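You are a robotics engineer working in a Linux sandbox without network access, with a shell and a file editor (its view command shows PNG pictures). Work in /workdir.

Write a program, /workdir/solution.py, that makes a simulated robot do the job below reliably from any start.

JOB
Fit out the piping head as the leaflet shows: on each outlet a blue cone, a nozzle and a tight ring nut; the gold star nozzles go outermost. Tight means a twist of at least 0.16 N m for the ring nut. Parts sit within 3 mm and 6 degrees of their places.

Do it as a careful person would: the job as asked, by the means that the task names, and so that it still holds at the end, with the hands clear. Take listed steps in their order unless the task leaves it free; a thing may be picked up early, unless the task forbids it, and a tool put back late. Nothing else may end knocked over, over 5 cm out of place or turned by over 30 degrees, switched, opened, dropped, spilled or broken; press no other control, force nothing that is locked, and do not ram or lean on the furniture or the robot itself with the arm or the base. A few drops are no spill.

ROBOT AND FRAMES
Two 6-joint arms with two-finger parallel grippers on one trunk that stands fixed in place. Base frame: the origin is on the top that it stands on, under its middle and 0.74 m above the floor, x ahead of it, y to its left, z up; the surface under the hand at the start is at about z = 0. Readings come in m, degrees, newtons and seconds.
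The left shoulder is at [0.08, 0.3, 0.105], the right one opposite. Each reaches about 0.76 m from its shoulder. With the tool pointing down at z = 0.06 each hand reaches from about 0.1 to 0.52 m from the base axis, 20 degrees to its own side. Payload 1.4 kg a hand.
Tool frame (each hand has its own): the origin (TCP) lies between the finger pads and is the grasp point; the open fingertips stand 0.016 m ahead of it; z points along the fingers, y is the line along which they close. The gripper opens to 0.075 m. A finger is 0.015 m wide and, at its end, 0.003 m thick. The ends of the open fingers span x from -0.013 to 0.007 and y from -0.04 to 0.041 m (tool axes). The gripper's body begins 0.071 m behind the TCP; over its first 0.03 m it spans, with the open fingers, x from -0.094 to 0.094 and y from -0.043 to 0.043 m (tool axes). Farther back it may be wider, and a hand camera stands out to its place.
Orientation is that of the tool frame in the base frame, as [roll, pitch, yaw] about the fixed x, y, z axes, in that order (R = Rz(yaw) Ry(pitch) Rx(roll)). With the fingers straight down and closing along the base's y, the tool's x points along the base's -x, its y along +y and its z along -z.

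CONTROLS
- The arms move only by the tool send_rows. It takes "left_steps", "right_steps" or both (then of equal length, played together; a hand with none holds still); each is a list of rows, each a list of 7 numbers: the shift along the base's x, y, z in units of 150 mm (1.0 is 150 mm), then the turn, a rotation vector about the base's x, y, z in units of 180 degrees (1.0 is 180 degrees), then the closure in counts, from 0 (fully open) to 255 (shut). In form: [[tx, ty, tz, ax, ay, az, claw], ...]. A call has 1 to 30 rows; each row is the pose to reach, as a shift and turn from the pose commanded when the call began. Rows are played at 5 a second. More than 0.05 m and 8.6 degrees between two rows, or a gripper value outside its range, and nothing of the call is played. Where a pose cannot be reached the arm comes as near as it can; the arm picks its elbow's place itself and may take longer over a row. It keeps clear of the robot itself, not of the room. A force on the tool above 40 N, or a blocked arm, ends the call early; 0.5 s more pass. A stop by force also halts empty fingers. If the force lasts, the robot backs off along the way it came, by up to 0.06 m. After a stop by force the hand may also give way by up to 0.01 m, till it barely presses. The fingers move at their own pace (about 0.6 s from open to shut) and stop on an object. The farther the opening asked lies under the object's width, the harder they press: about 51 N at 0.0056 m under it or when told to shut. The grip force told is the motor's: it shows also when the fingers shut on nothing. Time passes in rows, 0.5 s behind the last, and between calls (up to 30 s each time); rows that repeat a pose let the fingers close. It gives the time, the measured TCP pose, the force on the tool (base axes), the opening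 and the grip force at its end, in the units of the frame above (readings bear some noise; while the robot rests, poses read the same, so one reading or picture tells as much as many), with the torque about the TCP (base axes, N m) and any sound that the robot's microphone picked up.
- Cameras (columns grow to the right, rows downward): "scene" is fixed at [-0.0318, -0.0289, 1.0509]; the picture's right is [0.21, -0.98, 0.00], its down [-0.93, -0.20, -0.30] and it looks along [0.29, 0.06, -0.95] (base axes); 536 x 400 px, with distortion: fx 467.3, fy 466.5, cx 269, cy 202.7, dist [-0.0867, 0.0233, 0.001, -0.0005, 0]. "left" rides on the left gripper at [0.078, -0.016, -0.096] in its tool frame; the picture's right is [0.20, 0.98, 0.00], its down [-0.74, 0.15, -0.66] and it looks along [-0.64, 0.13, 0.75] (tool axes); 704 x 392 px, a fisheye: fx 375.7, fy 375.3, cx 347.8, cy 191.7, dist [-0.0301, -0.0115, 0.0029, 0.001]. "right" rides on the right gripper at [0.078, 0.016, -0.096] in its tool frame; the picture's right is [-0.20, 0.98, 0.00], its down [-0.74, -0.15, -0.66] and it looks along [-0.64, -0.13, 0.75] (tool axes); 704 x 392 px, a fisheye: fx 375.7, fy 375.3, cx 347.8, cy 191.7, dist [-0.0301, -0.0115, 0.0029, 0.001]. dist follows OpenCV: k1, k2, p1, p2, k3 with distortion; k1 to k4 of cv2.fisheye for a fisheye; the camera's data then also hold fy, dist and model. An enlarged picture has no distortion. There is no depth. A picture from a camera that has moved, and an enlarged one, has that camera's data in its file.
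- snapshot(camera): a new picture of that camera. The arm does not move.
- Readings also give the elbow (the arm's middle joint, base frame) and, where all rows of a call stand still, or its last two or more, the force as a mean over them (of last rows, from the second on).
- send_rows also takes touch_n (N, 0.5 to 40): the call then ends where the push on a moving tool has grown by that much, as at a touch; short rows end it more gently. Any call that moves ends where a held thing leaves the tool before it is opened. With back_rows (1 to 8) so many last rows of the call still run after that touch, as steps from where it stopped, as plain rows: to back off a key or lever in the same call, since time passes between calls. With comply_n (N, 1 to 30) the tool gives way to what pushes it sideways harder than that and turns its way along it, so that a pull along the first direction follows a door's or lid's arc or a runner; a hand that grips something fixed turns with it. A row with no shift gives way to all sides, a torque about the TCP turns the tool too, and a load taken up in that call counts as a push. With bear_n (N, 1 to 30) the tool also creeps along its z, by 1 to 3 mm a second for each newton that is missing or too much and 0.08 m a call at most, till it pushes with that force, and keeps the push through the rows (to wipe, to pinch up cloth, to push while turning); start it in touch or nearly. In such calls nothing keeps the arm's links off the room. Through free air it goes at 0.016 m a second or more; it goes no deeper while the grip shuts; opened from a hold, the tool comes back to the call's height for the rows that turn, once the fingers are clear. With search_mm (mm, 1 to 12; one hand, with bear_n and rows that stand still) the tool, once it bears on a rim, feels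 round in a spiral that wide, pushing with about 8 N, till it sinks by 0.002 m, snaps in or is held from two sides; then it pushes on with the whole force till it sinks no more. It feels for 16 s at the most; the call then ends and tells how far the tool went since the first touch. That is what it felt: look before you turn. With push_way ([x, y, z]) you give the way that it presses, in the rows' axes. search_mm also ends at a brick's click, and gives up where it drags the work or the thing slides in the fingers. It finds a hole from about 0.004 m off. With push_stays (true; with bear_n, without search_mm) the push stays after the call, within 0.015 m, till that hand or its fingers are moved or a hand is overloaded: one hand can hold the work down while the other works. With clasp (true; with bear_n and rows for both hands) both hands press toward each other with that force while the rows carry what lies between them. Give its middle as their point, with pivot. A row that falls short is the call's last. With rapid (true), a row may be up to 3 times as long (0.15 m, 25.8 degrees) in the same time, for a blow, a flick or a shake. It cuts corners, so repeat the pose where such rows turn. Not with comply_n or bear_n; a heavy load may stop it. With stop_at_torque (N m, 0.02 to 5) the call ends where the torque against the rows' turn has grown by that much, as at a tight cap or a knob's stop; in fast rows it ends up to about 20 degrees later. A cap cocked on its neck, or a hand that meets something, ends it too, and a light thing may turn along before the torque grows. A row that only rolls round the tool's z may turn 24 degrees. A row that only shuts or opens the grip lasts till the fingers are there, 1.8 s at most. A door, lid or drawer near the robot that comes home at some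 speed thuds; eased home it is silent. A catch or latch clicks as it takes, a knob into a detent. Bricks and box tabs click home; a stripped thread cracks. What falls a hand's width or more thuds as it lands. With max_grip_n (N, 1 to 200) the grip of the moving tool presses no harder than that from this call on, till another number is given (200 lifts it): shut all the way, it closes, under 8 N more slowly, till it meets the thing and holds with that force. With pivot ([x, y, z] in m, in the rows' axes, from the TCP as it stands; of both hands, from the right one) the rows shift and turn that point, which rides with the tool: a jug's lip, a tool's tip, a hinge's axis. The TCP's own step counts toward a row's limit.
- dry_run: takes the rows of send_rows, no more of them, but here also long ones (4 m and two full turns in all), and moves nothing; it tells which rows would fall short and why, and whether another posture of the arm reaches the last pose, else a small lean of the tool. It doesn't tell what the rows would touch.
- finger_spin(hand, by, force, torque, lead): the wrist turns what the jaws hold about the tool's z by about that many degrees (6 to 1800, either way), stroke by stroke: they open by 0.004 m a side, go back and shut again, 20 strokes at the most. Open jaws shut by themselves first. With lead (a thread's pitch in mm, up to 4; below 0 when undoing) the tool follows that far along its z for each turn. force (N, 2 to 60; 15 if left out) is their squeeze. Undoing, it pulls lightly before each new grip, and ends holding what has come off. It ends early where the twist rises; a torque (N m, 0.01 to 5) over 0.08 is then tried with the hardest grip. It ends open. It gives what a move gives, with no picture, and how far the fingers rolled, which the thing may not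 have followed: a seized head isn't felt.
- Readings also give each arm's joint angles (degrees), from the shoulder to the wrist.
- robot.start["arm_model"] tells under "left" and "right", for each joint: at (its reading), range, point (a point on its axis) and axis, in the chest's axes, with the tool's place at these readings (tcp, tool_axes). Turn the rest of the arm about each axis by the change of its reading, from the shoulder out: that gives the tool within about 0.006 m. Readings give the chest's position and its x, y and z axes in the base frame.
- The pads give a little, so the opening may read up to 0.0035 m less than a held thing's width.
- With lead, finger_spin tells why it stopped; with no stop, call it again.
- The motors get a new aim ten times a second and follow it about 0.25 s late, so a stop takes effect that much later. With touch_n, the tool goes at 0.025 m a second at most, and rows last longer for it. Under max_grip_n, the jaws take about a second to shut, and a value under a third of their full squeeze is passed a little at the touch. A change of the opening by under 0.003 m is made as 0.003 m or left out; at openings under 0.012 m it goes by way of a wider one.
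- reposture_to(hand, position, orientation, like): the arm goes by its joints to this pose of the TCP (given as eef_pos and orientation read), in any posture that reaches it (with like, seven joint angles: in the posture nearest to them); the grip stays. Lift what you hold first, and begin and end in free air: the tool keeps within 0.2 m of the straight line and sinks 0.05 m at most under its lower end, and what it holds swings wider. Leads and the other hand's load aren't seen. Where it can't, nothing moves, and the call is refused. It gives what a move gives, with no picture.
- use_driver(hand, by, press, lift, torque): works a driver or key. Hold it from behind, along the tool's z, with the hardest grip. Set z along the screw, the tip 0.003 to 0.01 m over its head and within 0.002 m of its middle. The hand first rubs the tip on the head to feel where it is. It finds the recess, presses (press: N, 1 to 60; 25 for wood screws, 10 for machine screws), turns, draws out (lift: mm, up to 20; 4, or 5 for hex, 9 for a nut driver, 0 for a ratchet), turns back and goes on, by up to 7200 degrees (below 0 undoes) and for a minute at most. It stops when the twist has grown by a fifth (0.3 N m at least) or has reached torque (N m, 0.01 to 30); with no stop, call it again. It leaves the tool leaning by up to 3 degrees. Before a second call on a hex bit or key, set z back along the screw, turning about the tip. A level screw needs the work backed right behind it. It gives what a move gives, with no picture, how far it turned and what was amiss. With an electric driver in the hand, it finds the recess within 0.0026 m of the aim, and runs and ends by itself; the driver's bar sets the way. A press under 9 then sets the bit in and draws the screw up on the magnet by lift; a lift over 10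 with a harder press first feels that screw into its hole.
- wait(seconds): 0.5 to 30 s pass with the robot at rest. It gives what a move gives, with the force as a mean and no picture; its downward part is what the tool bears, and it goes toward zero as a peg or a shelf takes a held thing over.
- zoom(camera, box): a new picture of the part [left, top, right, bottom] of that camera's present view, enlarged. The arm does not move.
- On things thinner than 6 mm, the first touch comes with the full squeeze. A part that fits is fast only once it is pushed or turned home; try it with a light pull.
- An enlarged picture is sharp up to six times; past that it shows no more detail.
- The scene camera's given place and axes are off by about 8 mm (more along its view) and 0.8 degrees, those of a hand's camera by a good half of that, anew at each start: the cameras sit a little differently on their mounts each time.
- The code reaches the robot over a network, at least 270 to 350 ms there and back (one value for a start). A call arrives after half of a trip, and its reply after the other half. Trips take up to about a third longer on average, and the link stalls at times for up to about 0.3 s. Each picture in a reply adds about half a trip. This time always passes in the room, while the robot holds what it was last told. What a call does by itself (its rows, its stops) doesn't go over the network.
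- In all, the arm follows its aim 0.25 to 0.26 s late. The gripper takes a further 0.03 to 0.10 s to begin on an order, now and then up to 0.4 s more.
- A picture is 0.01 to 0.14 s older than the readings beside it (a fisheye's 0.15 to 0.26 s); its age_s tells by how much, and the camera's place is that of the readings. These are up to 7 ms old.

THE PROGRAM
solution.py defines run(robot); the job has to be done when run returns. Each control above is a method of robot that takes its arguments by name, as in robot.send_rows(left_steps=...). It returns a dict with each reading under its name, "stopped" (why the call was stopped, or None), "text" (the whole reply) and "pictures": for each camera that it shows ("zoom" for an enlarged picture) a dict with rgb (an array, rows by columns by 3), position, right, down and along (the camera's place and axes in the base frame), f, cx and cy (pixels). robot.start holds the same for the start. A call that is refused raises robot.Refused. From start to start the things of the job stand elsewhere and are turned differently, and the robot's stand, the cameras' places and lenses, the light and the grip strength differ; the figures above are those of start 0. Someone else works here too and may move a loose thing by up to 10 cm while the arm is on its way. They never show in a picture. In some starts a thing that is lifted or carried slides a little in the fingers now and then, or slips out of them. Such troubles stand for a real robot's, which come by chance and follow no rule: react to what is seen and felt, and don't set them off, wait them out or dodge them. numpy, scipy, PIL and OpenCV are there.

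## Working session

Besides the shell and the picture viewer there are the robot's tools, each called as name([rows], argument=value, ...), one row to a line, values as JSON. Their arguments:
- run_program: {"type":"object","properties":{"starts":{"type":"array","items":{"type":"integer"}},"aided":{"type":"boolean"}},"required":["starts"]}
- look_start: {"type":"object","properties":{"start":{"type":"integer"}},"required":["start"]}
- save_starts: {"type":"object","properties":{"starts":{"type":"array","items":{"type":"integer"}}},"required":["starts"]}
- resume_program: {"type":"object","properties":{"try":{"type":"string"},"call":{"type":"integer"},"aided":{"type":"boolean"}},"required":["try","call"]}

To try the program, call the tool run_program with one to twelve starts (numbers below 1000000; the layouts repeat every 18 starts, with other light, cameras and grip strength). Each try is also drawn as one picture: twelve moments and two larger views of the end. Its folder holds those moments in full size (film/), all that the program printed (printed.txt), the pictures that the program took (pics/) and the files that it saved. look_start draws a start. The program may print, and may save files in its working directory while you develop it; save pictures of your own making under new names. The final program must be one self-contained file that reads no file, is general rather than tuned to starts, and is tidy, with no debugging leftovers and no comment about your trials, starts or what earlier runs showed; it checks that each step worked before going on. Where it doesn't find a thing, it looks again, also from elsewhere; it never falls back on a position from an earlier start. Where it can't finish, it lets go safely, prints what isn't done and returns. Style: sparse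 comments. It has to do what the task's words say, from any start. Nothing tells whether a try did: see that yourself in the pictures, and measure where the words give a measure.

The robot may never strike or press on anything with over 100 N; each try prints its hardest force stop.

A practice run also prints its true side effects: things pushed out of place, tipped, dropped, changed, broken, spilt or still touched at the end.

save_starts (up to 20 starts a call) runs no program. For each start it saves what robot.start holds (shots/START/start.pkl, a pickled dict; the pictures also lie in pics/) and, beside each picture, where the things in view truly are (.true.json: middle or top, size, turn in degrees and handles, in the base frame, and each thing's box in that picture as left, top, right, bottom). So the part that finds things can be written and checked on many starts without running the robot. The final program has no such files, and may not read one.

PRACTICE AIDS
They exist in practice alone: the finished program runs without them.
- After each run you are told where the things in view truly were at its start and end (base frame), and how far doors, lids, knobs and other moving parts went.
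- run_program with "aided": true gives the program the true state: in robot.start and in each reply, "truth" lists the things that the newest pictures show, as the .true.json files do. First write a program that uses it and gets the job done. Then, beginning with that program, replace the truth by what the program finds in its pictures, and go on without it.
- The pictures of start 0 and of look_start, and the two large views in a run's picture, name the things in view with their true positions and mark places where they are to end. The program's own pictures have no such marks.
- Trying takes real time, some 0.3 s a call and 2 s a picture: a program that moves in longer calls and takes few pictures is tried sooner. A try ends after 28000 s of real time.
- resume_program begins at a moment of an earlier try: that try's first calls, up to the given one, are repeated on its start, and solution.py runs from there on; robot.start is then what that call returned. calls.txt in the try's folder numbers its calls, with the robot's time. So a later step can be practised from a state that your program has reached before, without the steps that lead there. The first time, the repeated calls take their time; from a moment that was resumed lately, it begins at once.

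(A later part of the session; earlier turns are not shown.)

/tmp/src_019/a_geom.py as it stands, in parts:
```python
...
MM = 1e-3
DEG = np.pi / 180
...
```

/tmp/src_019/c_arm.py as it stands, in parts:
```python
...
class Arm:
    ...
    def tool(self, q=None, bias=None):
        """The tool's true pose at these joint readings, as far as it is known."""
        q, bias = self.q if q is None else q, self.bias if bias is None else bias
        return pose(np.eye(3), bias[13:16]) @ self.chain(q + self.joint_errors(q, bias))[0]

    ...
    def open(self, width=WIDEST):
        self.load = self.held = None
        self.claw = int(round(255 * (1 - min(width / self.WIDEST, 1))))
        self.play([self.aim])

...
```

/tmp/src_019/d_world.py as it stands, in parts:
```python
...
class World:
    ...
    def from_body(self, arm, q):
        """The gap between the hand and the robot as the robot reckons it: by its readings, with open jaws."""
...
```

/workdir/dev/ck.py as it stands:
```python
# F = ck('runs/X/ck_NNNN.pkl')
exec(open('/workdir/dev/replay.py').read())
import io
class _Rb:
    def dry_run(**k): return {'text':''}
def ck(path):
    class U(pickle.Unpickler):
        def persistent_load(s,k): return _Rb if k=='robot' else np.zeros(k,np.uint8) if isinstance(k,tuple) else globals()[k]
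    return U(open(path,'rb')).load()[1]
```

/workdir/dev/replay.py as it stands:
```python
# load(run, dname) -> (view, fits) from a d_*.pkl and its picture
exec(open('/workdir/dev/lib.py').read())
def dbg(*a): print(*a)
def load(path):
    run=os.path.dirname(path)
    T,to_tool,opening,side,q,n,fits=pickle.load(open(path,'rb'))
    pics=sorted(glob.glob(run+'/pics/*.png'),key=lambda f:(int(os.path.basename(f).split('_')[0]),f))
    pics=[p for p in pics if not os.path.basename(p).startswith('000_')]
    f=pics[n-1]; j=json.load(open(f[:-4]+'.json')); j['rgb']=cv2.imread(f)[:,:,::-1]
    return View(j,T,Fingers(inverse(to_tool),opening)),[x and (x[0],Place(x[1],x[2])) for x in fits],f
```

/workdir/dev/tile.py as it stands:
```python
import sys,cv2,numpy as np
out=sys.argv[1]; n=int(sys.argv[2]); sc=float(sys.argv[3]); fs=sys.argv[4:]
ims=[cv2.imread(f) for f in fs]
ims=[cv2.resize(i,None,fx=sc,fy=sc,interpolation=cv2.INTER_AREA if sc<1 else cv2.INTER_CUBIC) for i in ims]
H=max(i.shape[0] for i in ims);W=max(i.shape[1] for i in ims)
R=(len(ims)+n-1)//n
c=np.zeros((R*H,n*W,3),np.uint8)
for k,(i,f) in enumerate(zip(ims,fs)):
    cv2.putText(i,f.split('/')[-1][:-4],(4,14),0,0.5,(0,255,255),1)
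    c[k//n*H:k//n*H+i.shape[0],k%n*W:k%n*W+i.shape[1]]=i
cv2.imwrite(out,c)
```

```bash
cd /workdir && sed -n '/^\[591 /,/^\[601 /p;/^\[756 /,/^\[793 /p' runs/019_start89/log.txt | sed 's/right hand out of reach, approached as far as the arm can//' | cut -c1-190; cat > /tmp/t6.py <<'E'
exec(open('/workdir/dev/ck.py').read())
np.set_printoptions(precision=1,suppress=True,linewidth=200)
F=ck('runs/019_start89/ck_0636.pkl');W=F.world;arm=F.arms[1]
print(arm.bias[:13]/DEG, arm.limits/DEG)
for r in pickle.load(open('runs/019_start89/rec.pkl','rb')):
    if 756<=r[0]<=790: print(r[0],r[3]/DEG,(r[2]-r[3])/DEG,r[4],W.from_body(arm,np.array([r[3],r[2]]))/MM,r[6])
F=ck('runs/019_start58/ck_0044.pkl');arm=F.arms[0]
for r in pickle.load(open('runs/019_start58/rec.pkl','rb')):
    if 276<=r[0]<=299: print(r[0],r[3]/DEG,(r[2]-r[3])/DEG,r[4],arm.tool(r[3])[:3,3]/MM,arm.tool(r[3])[:3,2])
E
python3 /tmp/t6.py; python3 dev/tile.py /tmp/a.png 3 0.6 runs/019_start58/d_0276_grip.jpg runs/019_start58/d_0289_grip.jpg runs/019_start58/d_030*_locate.jpg
```

```text
[591 966s]   !! stopped in row 23 (left hand): the torque grew by the amount asked; the commanded pose is now the measured one ['stopped in row 23 (left hand): the torque grew by the amount 
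[591 966s]   stroke 177.0 1085.69 True [0.05, 0.06, 0.01]
[596 976s]   nut 0.5 0.7 [ 173.3 -166.8   49.5] [ 0.1 -2.2 -0.6] [-13.5   0.1  55.7]
[599 980s]   servo [6.7 7.3 2.2] [ 0.7 -4.1  7.9] [ 0.   1.2 -4.   2.2  0.1  0.3] [0.5 2.9 0.6 3.  1.1 0.5 0.5 2.  2.7 1.3 1.4 1. ]
[600 982s] SETBACK the fingers did not get hold of the nut
[603 986s]   !! None ['left hand out of reach, approached as far as the arm can: row 1 (row 1: joint 4 at its end (1 is at the shoulder); short by 0.006 m and 1.0 degrees)']
[603 986s]   servo [7.2] [ 2.4 -0.7 -2.9] [ 0.3 -0.7  1.9 -1.8 -0.   0.3] [0.4 1.  1.  1.1 0.9 0.8 0.4 1.  1.  1.1 0.9 0.8]
[605 989s]   route 3 0.13 [12.5 15.7]
[606 989s]   route 3 0.08 [12.5 17.4]
[609 998s]   nut 0.57 0.64 [ 172.7 -168.1   49.7] [-2.4 -0.6 -4.2] [-13.7  -0.4  55.6]
[611 1001s]   servo [12.2  7.4] [ 0.2 -0.1 -6. ] [-0.1  1.3 -1.   0.7 -0.4 -0.1] [0.4 1.6 1.  1.3 0.9 0.8 0.4 1.  1.3 1.1 1.4 0.8]
[613 1003s]   servo [9.2 5.2] [-0.3 -0.8 -0.5] [-0.3  0.3 -0.4  0.2 -0.6 -0.1] [0.4 2.  1.  1.6 0.9 0.8 0.5 1.  1.4 1.1 1.4 0.7]
[614 1004s]   servo [9.1 2.4] [-1.8  0.5 -2.1] [-0.1  0.6 -0.7  0.7  0.2 -0.3] [0.4 2.  1.  1.5 0.9 0.8 0.5 1.  1.2 1.1 1.3 0.8]
[615 1005s]   servo [8.8 1.8] [-1.2  0.3 -1.7] [-0.1  0.6 -0.8  0.8  0.  -0. ] [0.4 2.  1.  1.3 0.9 0.8 0.6 1.  0.9 1.1 1.3 0.8]
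[616 1007s]   servo [8.6 0.7] [ 0.6 -0.2 -0. ] [ 0.   0.6 -1.   0.8 -0.1  0. ] [0.4 2.  1.  1.3 0.9 0.8 0.6 1.  0.9 1.1 1.3 0.7]
[620 1010s]   nut 0.49 0.69 [ 172.9 -164.4   49. ] [ 0.2  3.7 -0.8] [-13.4  -0.2  55.7]
[623 1014s]   servo [8.7 1.3 2.1] [ 0.5 -0.7  1.6] [ 0.   0.4 -1.   0.6 -0.   0.2] [0.4 2.3 1.  1.4 0.9 0.8 0.6 1.  1.3 1.1 1.3 0.8]
[626 1018s]   twist 0.4 2.64 2.52
[627 1020s]   twist 0.42 3.25 3.63
[628 1021s]   twist 0.66 4.15 4.44
[633 1026s]   servo [10.1] [-0.3 -1.3  4.6] [ 0.  -0.1 -0.9  0.5  0.2  0. ] [0.4 2.3 0.7 1.4 0.9 0.7 0.6 1.  1.3 0.8 1.3 0.8]
[634 1027s]   servo [7.2] [0.7 1.1 3.1] [ 0.2 -0.6  0.3 -0.   0.4  0.3] [0.5 2.3 0.6 1.4 0.9 0.7 0.6 1.  1.3 0.7 1.3 0.8]
[635 1028s]   servo [8.4] [ 0.3 -0.5  7.5] [ 0.2 -1.5  0.9 -0.8  0.5  0.5] [0.5 2.3 0.6 1.4 0.9 0.7 0.6 1.  1.3 0.7 1.3 0.8]
[636 1029s]   servo [5.8] [-0.4 -4.8  7.7] [ 0.1  0.1 -2.1  0.4  0.5  0.1] [0.4 2.3 0.6 1.4 0.9 0.7 0.6 1.  1.3 0.7 1.3 0.8]
[636 1029s] STEP nut [ 460.7 -131.5   21.3] 0.0 to 2
[636 1029s] plan right lean 6.0 pick 1.05 mount 7.85 detour inf [22.2 43.3 50.8 78.3 -1.5  1.5]
[636 1029s]   route 3 0.38 [12.2 50. ]
[638 1040s]   route 1 0.3 [50.  28.7]
[639 1040s]   route 1 0.29 [50.  28.4]
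[644 1050s]   see nut 0.57 1.0 [ 461.3 -131.    20.1] [ 0.6  0.6 -1.2] [ 0.6 -0.1 57.3]
[646 1053s]   servo [9.  3.3] [ 0.3  0.9 -0.7] [ 0.1 -0.3  0.7 -0.8  0.2  0.3] [0.8 1.8 0.9 1.9 1.1 1.4 0.5 0.7 1.5 1.2 1.1 1. ]
[649 1056s]   servo [8.7 2.9 2.4 1.2] [0.3 1.  0.5] [ 0.2 -0.6  0.8 -0.8  0.1  0.1] [0.7 2.2 0.9 1.6 1.1 1.2 0.5 0.7 1.2 1.2 1.1 1. ]
[650 1056s]   see nut 0.55 1.0 [ 460.1 -131.2   20.9] [-1.   0.1 -0.1] [ 0.6  0.2 57.3]
[652 1059s]   servo [6.4 3.6] [-1.6 -0.4 -2.1] [ 0.1 -0.2  0.8 -0.4  0.  -0. ] [0.7 2.2 0.9 1.5 1.1 1.1 0.5 0.9 0.9 1.2 1.1 1. ]
[656 1063s]   servo [4.9 1.8 2.4 1.9] [0.9 1.8 0.6] [ 0.2  0.  -0.2 -0.1 -0.  -0. ] [0.7 2.2 1.2 1.3 1.1 1.5 0.4 0.9 1.1 1.3 1.1 1. ]
[658 1067s]   servo [9.8] [1.2 0.6 1.4] [ 0.   0.1 -0.5  0.2  0.   0. ] [0.7 2.2 1.1 1.3 1.1 1.5 0.4 0.9 1.1 1.4 1.1 1. ]
[659 1068s]   servo [9.] [-0.9 -0.1 -2.6] [ 0.  -0.   0.7 -0.4 -0.   0. ] [0.7 2.2 1.4 1.3 1.1 1.5 0.4 0.9 1.1 1.7 1.1 1. ]
[660 1070s]   servo [11.6] [-0.3  0.1  2.2] [ 0.  -0.3  0.1  0.1 -0.  -0.1] [0.7 2.2 1.1 1.3 1.1 1.5 0.4 0.9 1.1 1.4 1.1 1. ]
[661 1070s]   grip 0.57 0.95 change [-0.4  1.8  0.5] 0.19 w 43.5
[661 1070s]   route 1 0.2 [40.9  6.4]
[662 1070s]   route 1 0.2 [40.9  5.3]
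[665 1078s]   grip 0.57 0.95 change [-0.  -0.   0.1] 0.03 w 43.5
[665 1078s]   under 0.57 0.54 [ 1.3 -0.   0.9]
[665 1078s]   outlet plain 0.62 0.9 [ 169.9 -237.3   58.1] [-2.2  0.3 -0.5] [-14.2  -0.1  55.5]
[667 1081s]   servo [8.7 3.3] [-1.8 -0.8 -1.2] [-0.2  0.4  0.1  0.3 -0.4 -0.6] [0.7 1.9 1.1 1.6 1.1 1.4 0.2 0.8 1.1 1.3 1.1 0.7]
[668 1082s]   servo [6.6 2.4] [-0.4 -1.3  2.6] [-0.2 -1.5 -0.   0.1 -0.1 -0.8] [0.7 1.6 1.1 1.6 1.1 1.4 0.4 0.8 1.1 1.2 1.1 1. ]
[669 1084s]   servo [9.2 1.2] [ 0.6 -0.9  0.4] [ 0.2  0.6 -0.3  0.3  0.5  0.3] [0.6 1.6 1.1 1.7 1.1 1.3 0.4 0.7 1.2 1.2 1.1 1. ]
[670 1085s]   servo [9.3 1.5] [ 0.2 -1.   1. ] [ 0.7 -1.1  0.2  0.1  0.8  0.6] [0.4 1.3 1.1 1.7 1.1 1.1 0.4 0.7 1.1 1.2 1.1 1. ]
[671 1086s]   servo [9.8 0.6] [-0.5 -0.1 -0.2] [-0.2  0.1 -0.   0.1 -0.3 -0.4] [0.3 1.3 1.1 1.7 0.9 0.9 0.4 0.7 1.1 1.2 1.1 1. ]
[672 1087s]   servo [9.2 0.3] [0.1 0.  0.2] [ 0.  -0.1 -0.  -0.  -0.  -0.3] [0.3 1.3 1.1 1.7 0.9 0.7 0.4 0.7 1.1 1.2 1.1 1. ]
[673 1087s]   grip 0.45 0.95 change [ 0.   0.  -0.1] 0.06 w 43.5
[673 1087s]   servo [0.2] [0.1 0.  0.3] [-0.1 -0.1 -0.   0.  -0.1 -0.1] [0.3 1.3 1.1 1.7 0.9 0.7 0.4 0.7 1.1 1.2 1.1 1. ]
[674 1089s]   servo [3.7] [-0.  -0.5  0.9] [ 0.1 -0.3 -0.1  0.2  0.2  0. ] [0.3 1.3 1.1 1.8 0.9 0.7 0.4 0.7 1.2 1.2 1.1 1. ]
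[675 1090s]   servo [4.3] [-1.1 -0.8  0.1] [ 0.5 -0.6  0.2  0.3  0.3  0.2] [0.5 1.3 1.1 2.  0.9 0.7 0.4 0.7 1.2 1.2 1.1 1. ]
[677 1095s]   pressed [-0.5 -0.7 -0.1] -1.04
[679 1096s]   !! None [": row 4 (row 4: the arm would meet the robot's body; short by 0.001 m and 10.0 degrees)"]
[679 1096s]   stroke 30.0 19.22 False [0.28, -0.07, 0.18]
[683 1099s]   nut 0.53 0.72 [ 170.1 -236.9   53.8] [-0.7  0.4 -1.4] [-13.4  -0.   55.7]
[686 1104s]   servo [2.2 2.7 1.5] [-0.2 -0.4 -0.6] [ 0.5 -0.2  0.2 -0.1  0.2 -1.2] [1.1 1.1 1.1 1.8 0.9 0.5 0.4 0.7 1.2 1.2 1.1 1.9]
[689 1109s]   !! None [": row 7 (row 7: the arm would meet the robot's body; short by 0.001 m and 6.0 degrees)"]
[689 1109s]   stroke 54.0 55.92 False [0.02, -0.01, 0.11]
[693 1112s]   nut 0.54 0.72 [ 170.1 -237.2   53.6] [ 0.1 -0.3 -0.2] [-13.4   0.2  55.7]
[695 1115s]   servo [1.8 1.6 1.1] [-0.3 -0.6 -0.2] [-0.5  0.5 -0.2  0.1 -0.6 -1.5] [1.1 0.9 1.1 1.8 0.9 0.5 0.4 0.7 1.2 1.2 1.1 2.1]
[698 1120s]   !! None [": row 6 (row 6: the arm would meet the robot's body; short by 0.0 m and 4.0 degrees)"]
[698 1120s]   stroke 51.0 92.28 False [0.17, -0.07, 0.15]
[702 1123s]   nut 0.55 0.73 [ 169.8 -237.2   53.3] [-0.3  0.  -0.3] [-13.3   0.1  55.7]
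[704 1126s]   servo [2.5 1.5 0.6] [-0.3  0.4 -0.1] [ 0.2  0.5 -0.2  0.1 -0.1 -0.1] [1.1 0.7 1.1 1.7 0.9 0.5 0.4 0.7 1.2 1.2 1.1 2.1]
[707 1131s]   !! None [": row 6 (row 6: the arm would meet the robot's body; short by 0.0 m and 7.0 degrees)"]
[707 1131s]   stroke 45.0 127.94 False [0.12, -0.06, 0.13]
[711 1135s]   nut 0.54 0.72 [ 170.  -237.4   52.8] [ 0.2 -0.1 -0.5] [-13.2   0.2  55.8]
[713 1137s]   servo [1.9 1.7 1. ] [-0.3 -0.8 -0.3] [ 0.6  0.5 -0.1  0.2  0.6  0.4] [1.1 0.7 1.1 1.7 0.9 0.5 0.2 0.7 1.2 1.2 1.1 2.1]
[716 1142s]   !! None [": row 6 (row 6: the arm would meet the robot's body; short by 0.001 m and 7.0 degrees)"]
[716 1142s]   stroke 45.0 163.66 False [0.39, -0.03, 0.22]
[720 1146s]   nut 0.53 0.72 [ 169.9 -236.3   52.7] [-0.   1.  -0.2] [-13.4   0.1  55.7]
[723 1149s]   servo [1.6 1.6 1.8] [ 0.5 -0.4  0.5] [ 0.7  0.3 -0.2  0.2  0.8  0.6] [1.  0.7 1.1 1.7 1.  0.5 0.2 0.7 1.2 1.2 1.  1.9]
[726 1154s]   !! None [": row 6 (row 6: the arm would meet the robot's body; short by 0.0 m and 5.0 degrees)"]
[726 1154s]   stroke 52.5 201.87 False [0.23, -0.04, 0.17]
[730 1158s]   nut 0.55 0.72 [ 170.2 -237.1   53. ] [ 0.3 -0.8  0.3] [-13.3   0.1  55.7]
[733 1162s]   servo [2.9 2.  1.3] [-0.6  0.2  0.8] [-0.   0.1 -0.2  0.3 -0.2 -0.1] [1.1 0.7 1.1 1.6 1.  0.5 0.2 0.7 1.2 1.2 1.  1.7]
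[736 1167s]   !! None [": row 7 (row 7: the arm would meet the robot's body; short by 0.001 m and 9.0 degrees)"]
[736 1167s]   stroke 48.0 238.9 False [0.31, -0.11, 0.2]
[740 1170s]   nut 0.55 0.73 [ 169.9 -237.1   52.8] [-0.3 -0.  -0.2] [-13.2   0.   55.7]
[743 1174s]   servo [1.7 2.1 2. ] [-0.4 -0.3  0.8] [ 0.1 -0.  -0.2  0.2 -0.2 -1.2] [1.1 0.7 1.1 1.7 1.  0.5 0.2 0.7 1.2 1.2 1.  2.1]
[746 1179s]   !! None [": row 6 (row 6: the arm would meet the robot's body; short by 0.0 m and 5.0 degrees)"]
[746 1179s]   stroke 52.5 275.03 False [0.1, -0.02, 0.08]
[750 1182s]   nut 0.57 0.72 [ 170.  -237.2   52.1] [ 0.1 -0.1 -0.7] [-13.1   0.2  55.8]
[753 1186s]   servo [2.8 1.8 2. ] [-0.5  0.4  0.3] [-0.2  0.6 -0.3  0.1 -0.7 -1.8] [1.1 0.7 1.1 1.7 1.  0.5 0.2 0.7 1.2 1.2 1.  2.1]
[756 1193s]   !! None [": row 7 (row 7: the arm would meet the robot's body; short by 0.0 m and 6.0 degrees)"]
[756 1193s]   !! None [": row 7 (row 7: the arm would meet the robot's body; short by 0.0 m and 6.0 degrees)"]
[756 1193s]   stroke 57.0 314.85 False [0.02, 0.0, 0.08]
[756 1193s]   stroke 57.0 314.85 False [0.02, 0.0, 0.08]
[760 1196s]   nut 0.53 0.73 [ 170.3 -237.2   52. ] [ 0.2  0.  -0.1] [-13.2   0.2  55.7]
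[760 1196s]   nut 0.53 0.73 [ 170.3 -237.2   52. ] [ 0.2  0.  -0.1] [-13.2   0.2  55.7]
[763 1200s]   servo [3.7 2.  3.3] [-0.2 -0.3  0.9] [ 1.1  1.  -0.6  0.5  0.8 -0.2] [1.1 0.7 1.1 1.8 1.  0.5 0.2 0.7 1.2 1.2 1.2 2.1]
[763 1200s]   servo [3.7 2.  3.3] [-0.2 -0.3  0.9] [ 1.1  1.  -0.6  0.5  0.8 -0.2] [1.1 0.7 1.1 1.8 1.  0.5 0.2 0.7 1.2 1.2 1.2 2.1]
[766 1205s]   !! None [": row 7 (row 7: the arm would meet the robot's body; short by 0.001 m and 9.0 degrees)"]
[766 1205s]   !! None [": row 7 (row 7: the arm would meet the robot's body; short by 0.001 m and 9.0 degrees)"]
[766 1205s]   stroke 52.5 354.64 False [0.23, -0.06, 0.16]
[766 1205s]   stroke 52.5 354.64 False [0.23, -0.06, 0.16]
[770 1208s]   nut 0.55 0.72 [ 170.1 -237.    51.7] [-0.2  0.2 -0.3] [-13.1   0.1  55.8]
[770 1208s]   nut 0.55 0.72 [ 170.1 -237.    51.7] [-0.2  0.2 -0.3] [-13.1   0.1  55.8]
[771 1210s]   !! None [": row 1 (row 1: the arm would meet the robot's body; short by 0.003 m and 1.0 degrees)"]
[771 1210s]   !! None [": row 1 (row 1: the arm would meet the robot's body; short by 0.003 m and 1.0 degrees)"]
[772 1211s]   !! None [": row 1 (row 1: the arm would meet the robot's body; short by 0.006 m and 2.0 degrees)"]
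[772 1211s]   !! None [": row 1 (row 1: the arm would meet the robot's body; short by 0.006 m and 2.0 degrees)"]
[773 1212s]   !! None [": row 1 (row 1: the arm would meet the robot's body; short by 0.006 m and 2.0 degrees)"]
[773 1212s]   !! None [": row 1 (row 1: the arm would meet the robot's body; short by 0.006 m and 2.0 degrees)"]
[773 1212s]   servo [3.2 2.6 2.5] [-1.6  0.4  0.9] [ 0.4  0.7 -0.5  0.5 -0.5 -2. ] [0.4 1.  1.  1.1 0.9 0.8 0.4 1.  1.  1.1 0.9 0.8]
[773 1212s]   servo [3.2 2.6 2.5] [-1.6  0.4  0.9] [ 0.4  0.7 -0.5  0.5 -0.5 -2. ] [0.4 1.  1.  1.1 0.9 0.8 0.4 1.  1.  1.1 0.9 0.8]
[775 1215s] dry (0, 0.009, 0.05235987755982989) uld fall short: row 1 (row 1: the arm would meet the robot's body; short by 0.009 m and 3.0 degrees; another posture of the arm reaches the la
[775 1215s] dry (0, 0.009, 0.05235987755982989) uld fall short: row 1 (row 1: the arm would meet the robot's body; short by 0.009 m and 3.0 degrees; another posture of the arm reaches the la
[775 1215s]   stroke 0.0 354.64 False [0.0, -0.12, -0.19]
[775 1215s]   stroke 0.0 354.64 False [0.0, -0.12, -0.19]
[777 1217s]   nut 0.53 0.73 [ 169.8 -237.1   51.9] [-0.3 -0.2  0.1] [-13.2   0.1  55.8]
[777 1217s]   nut 0.53 0.73 [ 169.8 -237.1   51.9] [-0.3 -0.2  0.1] [-13.2   0.1  55.8]
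[778 1218s]   !! None [": row 1 (row 1: the arm would meet the robot's body; short by 0.007 m and 5.0 degrees)"]
[778 1218s]   !! None [": row 1 (row 1: the arm would meet the robot's body; short by 0.007 m and 5.0 degrees)"]
[779 1219s]   !! None [": row 1 (row 1: the arm would meet the robot's body; short by 0.007 m and 5.0 degrees)"]
[779 1219s]   !! None [": row 1 (row 1: the arm would meet the robot's body; short by 0.007 m and 5.0 degrees)"]
[780 1220s]   !! None [": row 1 (row 1: the arm would meet the robot's body; short by 0.007 m and 5.0 degrees)"]
[780 1220s]   !! None [": row 1 (row 1: the arm would meet the robot's body; short by 0.007 m and 5.0 degrees)"]
[780 1220s]   servo [1.8 1.8 1.9] [-0.6  1.5  1.2] [-0.4  0.9 -0.7  0.3 -0.8 -0.3] [0.4 1.  1.  1.1 0.9 0.8 0.4 1.  1.  1.1 0.9 0.8]
[780 1220s]   servo [1.8 1.8 1.9] [-0.6  1.5  1.2] [-0.4  0.9 -0.7  0.3 -0.8 -0.3] [0.4 1.  1.  1.1 0.9 0.8 0.4 1.  1.  1.1 0.9 0.8]
[782 1223s] dry (0, 0.008, 0.05235987755982989) uld fall short: row 1 (row 1: the arm would meet the robot's body; short by 0.008 m and 3.0 degrees; another posture of the arm reaches the la
[782 1223s] dry (0, 0.008, 0.05235987755982989) uld fall short: row 1 (row 1: the arm would meet the robot's body; short by 0.008 m and 3.0 degrees; another posture of the arm reaches the la
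[782 1223s]   stroke 0.0 354.64 False [0.04, -0.08, -0.14]
[782 1223s]   stroke 0.0 354.64 False [0.04, -0.08, -0.14]
[784 1225s]   nut 0.53 0.73 [ 169.7 -236.5   52.2] [-0.1  0.6  0.3] [-13.3  -0.   55.7]
[784 1225s]   nut 0.53 0.73 [ 169.7 -236.5   52.2] [-0.1  0.6  0.3] [-13.3  -0.   55.7]
[784 1225s]   servo [1.2] [ 0.  -0.3  1.4] [-0.7  0.9 -0.7  0.4 -0.5 -0.5] [0.4 1.  1.  1.1 0.9 0.8 0.4 1.  1.  1.1 0.9 0.8]
[784 1225s]   servo [1.2] [ 0.  -0.3  1.4] [-0.7  0.9 -0.7  0.4 -0.5 -0.5] [0.4 1.  1.  1.1 0.9 0.8 0.4 1.  1.  1.1 0.9 0.8]
[786 1228s] dry (0, 0.007, 0.03490658503988659) uld fall short: row 1 (row 1: the arm would meet the robot's body; short by 0.007 m and 2.0 degrees; another posture of the arm reaches the la
[786 1228s] dry (0, 0.007, 0.03490658503988659) uld fall short: row 1 (row 1: the arm would meet the robot's body; short by 0.007 m and 2.0 degrees; another posture of the arm reaches the la
[786 1228s]   stroke 0.0 354.64 False [-0.07, -0.04, -0.25]
[786 1228s]   stroke 0.0 354.64 False [-0.07, -0.04, -0.25]
[788 1230s] dry (0, 0.008, 0.05235987755982989)  m and 3.0 degrees; no clear posture reaches the last pose from here; it does with the tool turned by [-11.0, 10.0, -4.0] degrees about the ba
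[788 1230s] dry (0, 0.008, 0.05235987755982989)  m and 3.0 degrees; no clear posture reaches the last pose from here; it does with the tool turned by [-11.0, 10.0, -4.0] degrees about the ba
[789 1231s]   servo [10.2] [1.1 2.4 1.9] [ 0.8  0.5 -0.5 -0.2 -0.4 -2.4] [0.4 1.  0.8 1.1 0.9 0.8 0.2 1.  1.  1.2 0.9 1.2]
[789 1231s]   servo [10.2] [1.1 2.4 1.9] [ 0.8  0.5 -0.5 -0.2 -0.4 -2.4] [0.4 1.  0.8 1.1 0.9 0.8 0.2 1.  1.  1.2 0.9 1.2]
[790 1232s]   servo [10.] [-0.2 -1.   1.3] [-0.2 -0.4 -0.1  0.1 -0.8 -3.8] [0.8 0.8 0.7 1.1 0.9 0.8 0.2 1.  1.  1.1 0.9 1.6]
[790 1232s]   servo [10.] [-0.2 -1.   1.3] [-0.2 -0.4 -0.1  0.1 -0.8 -3.8] [0.8 0.8 0.7 1.1 0.9 0.8 0.2 1.  1.  1.1 0.9 1.6]
[791 1234s]   servo [9.6] [-2.2  1.8 -1.1] [ 1.7  1.1 -0.2  0.2 -0.4 -2.7] [0.8 0.8 0.7 1.1 0.9 0.8 0.2 0.7 1.  1.  1.1 1.9]
[791 1234s]   servo [9.6] [-2.2  1.8 -1.1] [ 1.7  1.1 -0.2  0.2 -0.4 -2.7] [0.8 0.8 0.7 1.1 0.9 0.8 0.2 0.7 1.  1.  1.1 1.9]
[792 1236s]   servo [11.] [ 0.5 -1.3  0. ] [-0.4  0.2 -0.1 -0.1 -0.6 -3.5] [1.  1.  0.6 1.1 0.9 0.8 0.2 0.7 1.  1.  1.1 2.1]
< truncated lines 145-1822 >
...55s]   nut 0.65 0.72 [ 167.3 -307.6   47.9] [ 0.1  0.5 -0. ] [-12.3  -0.1  56. ]
[1730 2355s]   nut 0.65 0.72 [ 167.3 -307.6   47.9] [ 0.1  0.5 -0. ] [-12.3  -0.1  56. ]
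[1731 2356s]   !! None ['stops so far: 1']
[1731 2356s]   !! None ['stops so far: 1']
[1732 2358s]   !! None ['stops so far: 1']
[1732 2358s]   !! None ['stops so far: 1']
[1733 2359s]   !! None ['stops so far: 1']
[1733 2359s]   !! None ['stops so far: 1']
[1733 2359s]   servo [5.  3.5 1.7] [-1.5  0.  -1.6] [-0.6  0.7  0.2  0.1 -0.1  0.1] [0.2 2.  1.3 0.8 0.9 1.8 1.1 0.7 1.1 2.2 1.1 0.5]
[1733 2359s]   servo [5.  3.5 1.7] [-1.5  0.  -1.6] [-0.6  0.7  0.2  0.1 -0.1  0.1] [0.2 2.  1.3 0.8 0.9 1.8 1.1 0.7 1.1 2.2 1.1 0.5]
[1734 2361s]   !! None ['stops so far: 1']
[1734 2361s]   !! None ['stops so far: 1']
[1736 2363s]   !! None [": row 3 (row 3: the arm would meet the robot's body; short by 0.001 m and 6.0 degrees)", 'stops so far: 1']
[1736 2363s]   !! None [": row 3 (row 3: the arm would meet the robot's body; short by 0.001 m and 6.0 degrees)", 'stops so far: 1']
[1736 2363s]   stroke 27.0 1048.42 False [-0.06, -0.26, 0.12]
[1736 2363s]   stroke 27.0 1048.42 False [-0.06, -0.26, 0.12]
[1737 2364s]   !! None ['stops so far: 1']
[1737 2364s]   !! None ['stops so far: 1']
[1739 2365s]   !! None ['stops so far: 1']
[1739 2365s]   !! None ['stops so far: 1']
[1740 2365s]   nut 0.64 0.72 [ 167.  -308.4   47.7] [-0.3 -0.8 -0.2] [-12.5   0.   55.9]
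[1740 2365s]   nut 0.64 0.72 [ 167.  -308.4   47.7] [-0.3 -0.8 -0.2] [-12.5   0.   55.9]
[1741 2367s]   !! None ['stops so far: 1']
[1741 2367s]   !! None ['stops so far: 1']
[1742 2368s]   !! None ['stops so far: 1']
[1742 2368s]   !! None ['stops so far: 1']
[1743 2370s]   !! None ['stops so far: 1']
[1743 2370s]   !! None ['stops so far: 1']
[1743 2370s]   servo [5.3 4.1 2.4] [ 0.9 -2.2  1.1] [-1.5 -0.3 -0.1 -0.  -0.4 -0.2] [0.2 1.6 1.3 0.8 0.9 2.1 1.1 0.7 1.1 2.1 1.1 0.5]
[1743 2370s]   servo [5.3 4.1 2.4] [ 0.9 -2.2  1.1] [-1.5 -0.3 -0.1 -0.  -0.4 -0.2] [0.2 1.6 1.3 0.8 0.9 2.1 1.1 0.7 1.1 2.1 1.1 0.5]
[1744 2372s]   !! None ['stops so far: 1']
[1744 2372s]   !! None ['stops so far: 1']
[1746 2374s]   !! None [": row 3 (row 3: the arm would meet the robot's body; short by 0.0 m and 5.0 degrees)", 'stops so far: 1']
[1746 2374s]   !! None [": row 3 (row 3: the arm would meet the robot's body; short by 0.0 m and 5.0 degrees)", 'stops so far: 1']
[1746 2374s]   stroke 27.0 1065.1 False [-0.12, -0.04, 0.17]
[1746 2374s]   stroke 27.0 1065.1 False [-0.12, -0.04, 0.17]
[1747 2375s]   !! None ['stops so far: 1']
[1747 2375s]   !! None ['stops so far: 1']
[1749 2377s]   !! None ['stops so far: 1']
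[1749 2377s]   !! None ['stops so far: 1']
[1750 2377s]   nut 0.65 0.72 [ 166.9 -307.9   47.7] [-0.1  0.4 -0.1] [-12.4  -0.1  55.9]
[1750 2377s]   nut 0.65 0.72 [ 166.9 -307.9   47.7] [-0.1  0.4 -0.1] [-12.4  -0.1  55.9]
[1751 2378s]   !! None ['stops so far: 1']
[1751 2378s]   !! None ['stops so far: 1']
[1752 2379s]   !! None ['stops so far: 1']
[1752 2379s]   !! None ['stops so far: 1']
[1753 2381s]   !! None ['stops so far: 1']
[1753 2381s]   !! None ['stops so far: 1']
[1753 2381s]   servo [5.3 4.4 3.2] [ 0.9 -2.  -0.3] [-1.7 -0.4  0.3 -0.3 -0.5  0.1] [0.2 1.9 1.3 0.7 0.9 2.1 1.1 0.7 1.  2.  1.1 0.5]
[1753 2381s]   servo [5.3 4.4 3.2] [ 0.9 -2.  -0.3] [-1.7 -0.4  0.3 -0.3 -0.5  0.1] [0.2 1.9 1.3 0.7 0.9 2.1 1.1 0.7 1.  2.  1.1 0.5]
[1754 2383s]   !! None ['stops so far: 1']
[1754 2383s]   !! None ['stops so far: 1']
[1756 2385s]   !! None [": row 3 (row 3: the arm would meet the robot's body; short by 0.0 m and 5.0 degrees)", 'stops so far: 1']
[1756 2385s]   !! None [": row 3 (row 3: the arm would meet the robot's body; short by 0.0 m and 5.0 degrees)", 'stops so far: 1']
[1756 2385s]   stroke 25.5 1079.07 False [-0.16, -0.01, 0.32]
[1756 2385s]   stroke 25.5 1079.07 False [-0.16, -0.01, 0.32]
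[1757 2386s]   !! None ['stops so far: 1']
[1757 2386s]   !! None ['stops so far: 1']
[1759 2388s]   !! None ['stops so far: 1']
[1759 2388s]   !! None ['stops so far: 1']
[1760 2388s]   nut 0.67 0.72 [ 166.9 -308.6   47.5] [-0.1 -0.6 -0.1] [-12.4   0.2  55.9]
[1760 2388s]   nut 0.67 0.72 [ 166.9 -308.6   47.5] [-0.1 -0.6 -0.1] [-12.4   0.2  55.9]
[1761 2389s]   !! None ['stops so far: 1']
[1761 2389s]   !! None ['stops so far: 1']
[1762 2390s]   !! None ['stops so far: 1']
[1762 2390s]   !! None ['stops so far: 1']
[1763 2391s]   !! None ['stops so far: 1']
[1763 2391s]   !! None ['stops so far: 1']
[1763 2391s]   servo [5.3 4.4 3.5] [ 0.9 -1.5  1.1] [-1.   0.7 -0.5  0.2 -0.2  0.2] [0.2 1.7 1.3 0.7 0.9 1.9 1.1 0.7 1.  2.1 1.1 0.5]
[1763 2391s]   servo [5.3 4.4 3.5] [ 0.9 -1.5  1.1] [-1.   0.7 -0.5  0.2 -0.2  0.2] [0.2 1.7 1.3 0.7 0.9 1.9 1.1 0.7 1.  2.1 1.1 0.5]
[1764 2394s]   !! None ['stops so far: 1']
[1764 2394s]   !! None ['stops so far: 1']
[1766 2395s]   !! stopped in row 3 (right hand): the torque grew by the amount asked; the commanded pose is now the measured one [": row 3 (row 3: the arm would meet the robot's body; short 
[1766 2395s]   !! stopped in row 3 (right hand): the torque grew by the amount asked; the commanded pose is now the measured one [": row 3 (row 3: the arm would meet the robot's body; short 
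[1766 2395s]   stroke 27.0 1089.12 True [0.36, 0.0, -0.3]
[1766 2395s]   stroke 27.0 1089.12 True [0.36, 0.0, -0.3]
[1767 2396s]   !! None ['stops so far: 1']
[1767 2396s]   !! None ['stops so far: 1']
[1768 2400s]   !! None ['stops so far: 1']
[1768 2400s]   !! None ['stops so far: 1']
[1770 2402s]   !! None ['stops so far: 1']
[1770 2402s]   !! None ['stops so far: 1']
[1771 2402s]   nut 0.65 0.7 [ 167.6 -307.7   47.8] [0.7 0.9 0.2] [-12.5  -0.1  55.9]
[1771 2402s]   nut 0.65 0.7 [ 167.6 -307.7   47.8] [0.7 0.9 0.2] [-12.5  -0.1  55.9]
[1772 2403s]   !! None ['stops so far: 1']
[1772 2403s]   !! None ['stops so far: 1']
[1773 2405s]   !! None ['stops so far: 1']
[1773 2405s]   !! None ['stops so far: 1']
[1774 2406s]   !! None ['stops so far: 1']
[1774 2406s]   !! None ['stops so far: 1']
[1774 2406s]   servo [2.  2.3 1.7] [-0.6  0.   0.6] [-0.1  0.1 -0.1  0.3 -0.1 -0.3] [0.3 1.3 1.3 1.  0.9 1.9 0.9 0.7 1.  1.9 1.1 1.3]
[1774 2406s]   servo [2.  2.3 1.7] [-0.6  0.   0.6] [-0.1  0.1 -0.1  0.3 -0.1 -0.3] [0.3 1.3 1.3 1.  0.9 1.9 0.9 0.7 1.  1.9 1.1 1.3]
[1775 2408s]   !! None ['stops so far: 1']
[1775 2408s]   !! None ['stops so far: 1']
[1776 2408s] dry (20, 0.001, 0.05235987755982989) 01 m and 3.0 degrees; no clear posture reaches the last pose from here; it does with the tool turned by [-8.0, 13.0, 0.0] degrees about the 
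[1776 2408s] dry (20, 0.001, 0.05235987755982989) 01 m and 3.0 degrees; no clear posture reaches the last pose from here; it does with the tool turned by [-8.0, 13.0, 0.0] degrees about the 
[1777 2410s]   !! None ['stops so far: 1']
[1777 2410s]   !! None ['stops so far: 1']
[1777 2410s]   twist 0.4 2.04 0.21
[1777 2410s]   twist 0.4 2.04 0.21
[1778 2411s]   !! None ['stops so far: 1']
[1778 2411s]   !! None ['stops so far: 1']
[1778 2411s]   twist 0.53 2.75 0.25
[1778 2411s]   twist 0.53 2.75 0.25
[1779 2412s]   !! None ['stops so far: 1']
[1779 2412s]   !! None ['stops so far: 1']
[1779 2412s]   twist 0.55 3.5 0.26
[1779 2412s]   twist 0.55 3.5 0.26
[1780 2414s]   !! None ['stops so far: 1']
[1780 2414s]   !! None ['stops so far: 1']
[1781 2414s] dry (14, 0.001, 0.05235987755982989) 01 m and 3.0 degrees; no clear posture reaches the last pose from here; it does with the tool turned by [-8.0, 13.0, 0.0] degrees about the 
[1781 2414s] dry (14, 0.001, 0.05235987755982989) 01 m and 3.0 degrees; no clear posture reaches the last pose from here; it does with the tool turned by [-8.0, 13.0, 0.0] degrees about the 
[1783 2416s]   !! None ['stops so far: 1']
[1783 2416s]   !! None ['stops so far: 1']
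[1783 2416s]   servo [10.2] [-1.2 -0.8  0.6] [-0.2 -0.6  0.   0.2  0.  -1.2] [0.2 1.  1.3 1.  0.9 1.6 0.9 0.7 1.  1.8 1.1 1.3]
[1783 2416s]   servo [10.2] [-1.2 -0.8  0.6] [-0.2 -0.6  0.   0.2  0.  -1.2] [0.2 1.  1.3 1.  0.9 1.6 0.9 0.7 1.  1.8 1.1 1.3]
[1784 2417s]   !! None ['stops so far: 1']
[1784 2417s]   !! None ['stops so far: 1']
[1784 2417s]   servo [9.4] [-1.2  0.2  0.8] [ 0.1 -0.1 -0.2  0.4  0.1  0.1] [0.2 1.  1.2 1.  0.9 1.6 0.9 0.7 1.  1.6 1.1 1.3]
[1784 2417s]   servo [9.4] [-1.2  0.2  0.8] [ 0.1 -0.1 -0.2  0.4  0.1  0.1] [0.2 1.  1.2 1.  0.9 1.6 0.9 0.7 1.  1.6 1.1 1.3]
[1785 2418s]   !! None ['stops so far: 1']
[1785 2418s]   !! None ['stops so far: 1']
[1785 2418s]   servo [9.3] [-0.8 -0.3 -0.1] [ 0.3  0.3 -0.1  0.2  0.2 -0.5] [0.2 1.  1.2 1.  0.9 1.3 0.9 0.7 1.  1.5 1.1 1.3]
[1785 2418s]   servo [9.3] [-0.8 -0.3 -0.1] [ 0.3  0.3 -0.1  0.2  0.2 -0.5] [0.2 1.  1.2 1.  0.9 1.3 0.9 0.7 1.  1.5 1.1 1.3]
[1786 2419s]   !! None ['stops so far: 1']
[1786 2419s]   !! None ['stops so far: 1']
[1786 2419s]   servo [10.] [-0.8  0.7 -0.5] [ 0.7 -0.5  0.2 -0.   0.3  0.4] [0.4 0.8 1.3 1.  0.9 1.3 0.9 0.7 1.  1.5 1.1 1.4]
[1786 2419s]   servo [10.] [-0.8  0.7 -0.5] [ 0.7 -0.5  0.2 -0.   0.3  0.4] [0.4 0.8 1.3 1.  0.9 1.3 0.9 0.7 1.  1.5 1.1 1.4]
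[1786 2419s]   route 1 0.04 [14.8 50. ]
[1786 2419s]   route 1 0.04 [14.8 50. ]
[1787 2422s]   !! None ['stops so far: 1']
[1787 2422s]   !! None ['stops so far: 1']
[1787 2422s] real 5129.41 cpu 115.36 pics 216
[1787 2422s] real 5129.41 cpu 115.36 pics 216
[ 0.5 -0.3  0.8  0.8  1.8  1.1 -0.2  0.6  0.  -0.1  0.4  0.   0.4] [[-148.   -88.   -11.7  -74.2  -88.  -118. ]
 [ 173.   118.   161.3  101.8   88.   118. ]]
756 [ 31.2 -45.3 129.   79.8  10.8  52.1] [-1.9 -0.8  1.   1.4  0.2  3.5] [2.9, 2.1, 0.9] [ 5.2 -3.9] 0.0422
757 [ 30.3 -45.3 129.   80.2  10.6  52. ] [-1.  -0.7  1.   1.   0.3  3.5] [0.6, 2.6, 1.0] [ 4.1 -3.9] 0.0581
759 [ 38.8 -41.5 128.1  76.9   8.7  21. ] [-0.8 -0.2 -0.6 -1.4 -0.5 -0.5] [-2.0, -1.9, -2.3] [1.5 2.5] 0.0581
761 [ 37.9 -41.9 128.   76.8   8.6  17.9] [-1.4 -0.3 -0.1 -1.5 -0.1  1.3] [-3.1, 1.1, -2.1] [-3.7 -1.3] 0.0581
762 [ 39.6 -41.  128.   76.8   9.2  19.1] [-0.7 -0.  -0.  -0.5  1.5  3.8] [-0.5, -1.6, -1.0] [-2.1  2.1] 0.0581
763 [ 39.5 -41.5 127.9  76.9  10.   20.1] [-1.6 -0.7  0.1 -0.2  1.1  3.1] [-0.1, 1.1, -1.3] [-1.6  1.9] 0.0581
764 [ 39.5 -41.5 127.9  77.   10.4  20.6] [-1.6 -0.7  0.1 -0.3  0.7  2.6] [-1.1, -1.1, 0.4] [-1.2  1.9] 0.0432
766 [ 32.5 -44.9 128.9  80.1  12.   53.8] [-1.3 -1.   1.   1.8  0.8  5.4] [1.3, 1.4, 0.7] [ 5.1 -5.1] 0.0432
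767 [ 32.5 -45.1 128.8  80.5  12.   54.6] [-1.3 -0.8  1.1  1.3  0.7  4.6] [0.4, 3.7, 2.0] [ 3.8 -5.1] 0.0581
769 [ 38.8 -41.6 128.1  77.1   8.7  20.2] [-1.  -0.1 -0.6 -1.6 -0.5  0.5] [-0.1, -3.1, -1.6] [0.3 2.9] 0.0581
771 [ 38.8 -41.7 128.   76.9   8.6  17.7] [-1.4  0.1 -0.4 -1.7 -0.3  2.3] [-2.5, -2.3, -2.1] [-4.1  1.1] 0.0581
772 [ 38.9 -41.8 128.   76.8   8.6  17.8] [-1.4  0.1 -0.4 -1.7 -0.3  2.3] [-1.0, -0.8, -2.0] [-4.1  1.1] 0.0581
773 [ 38.9 -41.8 128.   76.8   8.6  17.7] [-1.4  0.1 -0.4 -1.7 -0.3  2.3] [-1.2, -1.8, -2.4] [-4.2  1.1] 0.0581
774 [ 38.6 -41.6 127.9  76.9   8.8  17.8] [-1.2 -0.1 -0.3 -1.7 -0.5  2.2] [-2.8, -0.4, -0.1] [-4.   1.1] 0.0428
776 [ 38.7 -41.5 127.9  76.7   8.3  17.3] [-1.3 -0.1 -0.3 -1.5  0.   2.7] [-2.1, -0.8, -1.6] [-4.2  1.1] 0.0578
778 [ 38.7 -41.6 127.9  76.6   8.3  17.3] [-1.3 -0.1 -0.3 -1.5 -0.   2.7] [-1.1, -0.9, -1.8] [-4.2  1.1] 0.0578
779 [ 38.8 -41.6 127.9  76.7   8.3  17.3] [-1.3 -0.  -0.3 -1.5  0.   2.7] [-1.0, -1.8, -1.8] [-4.3  1. ] 0.0578
780 [ 38.7 -41.6 127.9  76.7   8.3  17.2] [-1.2 -0.1 -0.2 -1.5  0.1  2.7] [-1.1, -0.7, -2.0] [-4.3  0.9] 0.0578
781 [ 38.6 -41.6 127.8  76.8   8.7  17.5] [-1.1  0.  -0.2 -1.6 -0.3  2.5] [-1.4, -2.2, 1.1] [-4.1  0.9] 0.0428
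783 [ 38.6 -41.6 127.8  76.8   8.7  17.5] [-1.1 -0.  -0.2 -1.6 -0.4  2.4] [-0.1, -1.6, -1.3] [-4.   0.9] 0.0578
785 [ 38.7 -41.7 127.7  76.8   8.7  17.5] [-1.2  0.1 -0.1 -1.6 -0.4  2.5] [-0.5, -2.7, 0.0] [-4.1  0.9] 0.0428
787 [ 38.7 -41.7 127.7  76.8   8.7  17.5] [-1.2  0.1 -0.1 -1.6 -0.4  2.4] [0.7, -1.7, -1.3] [-4.   0.9] 0.0578
789 [ 40.6 -41.5 124.2  80.1   8.7  16.2] [-0.7 -0.2 -0.6  1.3 -0.1  2.9] [0.4, -2.3, -4.0] [0.1 6.6] 0.0578
790 [ 40.8 -42.5 121.5  83.8   8.6  16. ] [-1.  -0.7 -0.7  1.   0.   4.2] [0.8, 0.1, -3.8] [ 6.6 15.2] 0.0578
277 [ 94.8  12.8 119.3  81.6  37.  -41.8] [-0.   0.8  0.9 -1.6  0.1 -0.8] [-1.1, 0.2, 1.1] [172.6 442.5  58.8] [ 0.6 -0.4 -0.7]
278 [ 94.8  12.7 117.1  83.1  37.1 -41.6] [ 0.4  0.3 -0.6  1.6  1.2  1.4] [2.0, -4.2, 0.1] [172.  450.7  64.7] [ 0.7 -0.4 -0.7]
279 [ 94.9  14.5 120.2  78.7  37.1 -41.4] [ 0.   1.2  0.8 -1.6  0.5  0.2] [-0.5, 0.4, 2.2] [172.1 443.4  47.9] [ 0.6 -0.4 -0.7]
280 [ 94.6  14.4 118.5  79.2  37.  -42.8] [-0.3  0.4 -0.6  2.   0.2 -0.4] [-0.5, -2.2, -1.1] [172.8 451.5  50.7] [ 0.6 -0.4 -0.7]
281 [ 94.7  16.  119.7  77.5  37.  -42.9] [0. 0. 0. 0. 0. 0.] [-1.4, 0.7, 3.6] [172.8 447.8  42.4] [ 0.6 -0.4 -0.7]
282 [ 94.7  16.  119.7  77.5  37.  -42.9] [ 0.  0.  0. -0. -0.  0.] [-0.3, 0.9, 1.1] [172.8 447.9  42.5] [ 0.6 -0.4 -0.7]
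283 [ 94.6  13.8 118.8  81.1  37.  -42.9] [ 0.1 -1.2 -1.   1.8 -0.  -0. ] [1.0, -0.1, -1.9] [173.1 446.1  56. ] [ 0.6 -0.4 -0.7]
284 [ 94.7  11.6 117.6  84.7  37.1 -43. ] [-0.1 -1.2 -1.2  1.7 -0.   0.1] [-0.1, -0.1, -2.9] [173.  445.8  70.4] [ 0.6 -0.4 -0.7]
285 [ 94.7   9.8 115.9  88.2  37.1 -43. ] [ 0.  -1.6 -0.9  1.6 -0.   0.1] [1.3, 0.2, -3.5] [173.1 447.1  84.1] [ 0.6 -0.4 -0.7]
286 [ 94.5   7.4 114.6  91.4  37.1 -42.8] [ 0.2 -1.2 -1.3  1.8 -0.1  0.8] [-0.8, 0.3, -2.9] [173.7 445.8  98.3] [ 0.6 -0.4 -0.7]
287 [ 94.9  10.  115.8  87.9  37.1 -42.3] [ 0.1  0.8  0.6 -1.7  0.2  1. ] [0.9, -0.1, 1.5] [172.2 448.1  82.9] [ 0.7 -0.4 -0.7]
288 [ 95.1  11.2 116.5  86.4  37.1 -41.1] [-0.1 -0.4 -0.1 -0.3  0.2 -0.3] [-0.5, 1.3, -1.3] [171.3 447.2  76.3] [ 0.7 -0.4 -0.6]
290 [ 94.9  12.7 119.1  81.9  37.  -41.4] [-0.3  1.   0.7 -1.4  0.1 -0.9] [-0.7, 0.5, 2.5] [172.1 442.9  59.9] [ 0.6 -0.4 -0.7]
291 [ 94.9  12.6 117.3  82.8  37.  -41.5] [-0.   0.4 -0.7  1.9  0.  -0.2] [1.2, -2.1, -1.0] [171.6 450.3  63.9] [ 0.6 -0.4 -0.7]
292 [ 95.   14.9 119.9  79.   37.  -41.5] [-0.2  0.9  0.6 -1.4  0.  -0.9] [-1.1, -0.5, 1.6] [171.7 444.4  48.1] [ 0.7 -0.4 -0.7]
293 [ 94.9  14.8 118.4  79.6  37.  -41.6] [-0.5  0.3 -0.8  1.9  0.  -0.2] [-0.3, -1.7, -0.8] [171.6 450.3  50.9] [ 0.6 -0.4 -0.7]
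294 [ 94.9  16.2 119.8  77.9  37.  -41.5] [-0.2  1.9  1.2 -3.2  1.2 -0.1] [-2.5, 1.0, 8.6] [171.9 445.8  42.8] [ 0.7 -0.4 -0.7]
295 [ 95.3  16.3 119.8  77.9  37.2 -41.6] [ 0.1  1.9  0.4 -3.7  1.7  0. ] [-1.0, -2.1, 11.1] [171.1 446.9  42.9] [ 0.7 -0.4 -0.6]
296 [ 95.   16.4 119.7  77.7  37.2 -42.4] [-0.7  1.8  0.2 -4.1  0.4 -0.7] [-2.3, -0.8, 10.5] [172.4 447.6  42.4] [ 0.7 -0.4 -0.6]
297 [ 95.1  16.2 119.7  77.7  37.3 -42.8] [-0.1  0.2 -0.   0.  -0.   0.4] [0.5, 0.5, 3.8] [172.3 448.1  42.8] [ 0.7 -0.4 -0.7]
298 [ 95.   16.6 119.5  78.   37.3 -42.6] [-0.   1.1  0.7 -2.1 -0.   0.1] [-1.9, -0.1, 7.4] [172.4 447.9  42.9] [ 0.7 -0.4 -0.6]
299 [ 95.1  16.5 119.5  78.1  37.4 -42.6] [-0.1  1.2  0.7 -2.2 -0.1  0.2] [-0.2, -0.6, 0.6] [172.4 448.3  43.5] [ 0.7 -0.4 -0.6]
```

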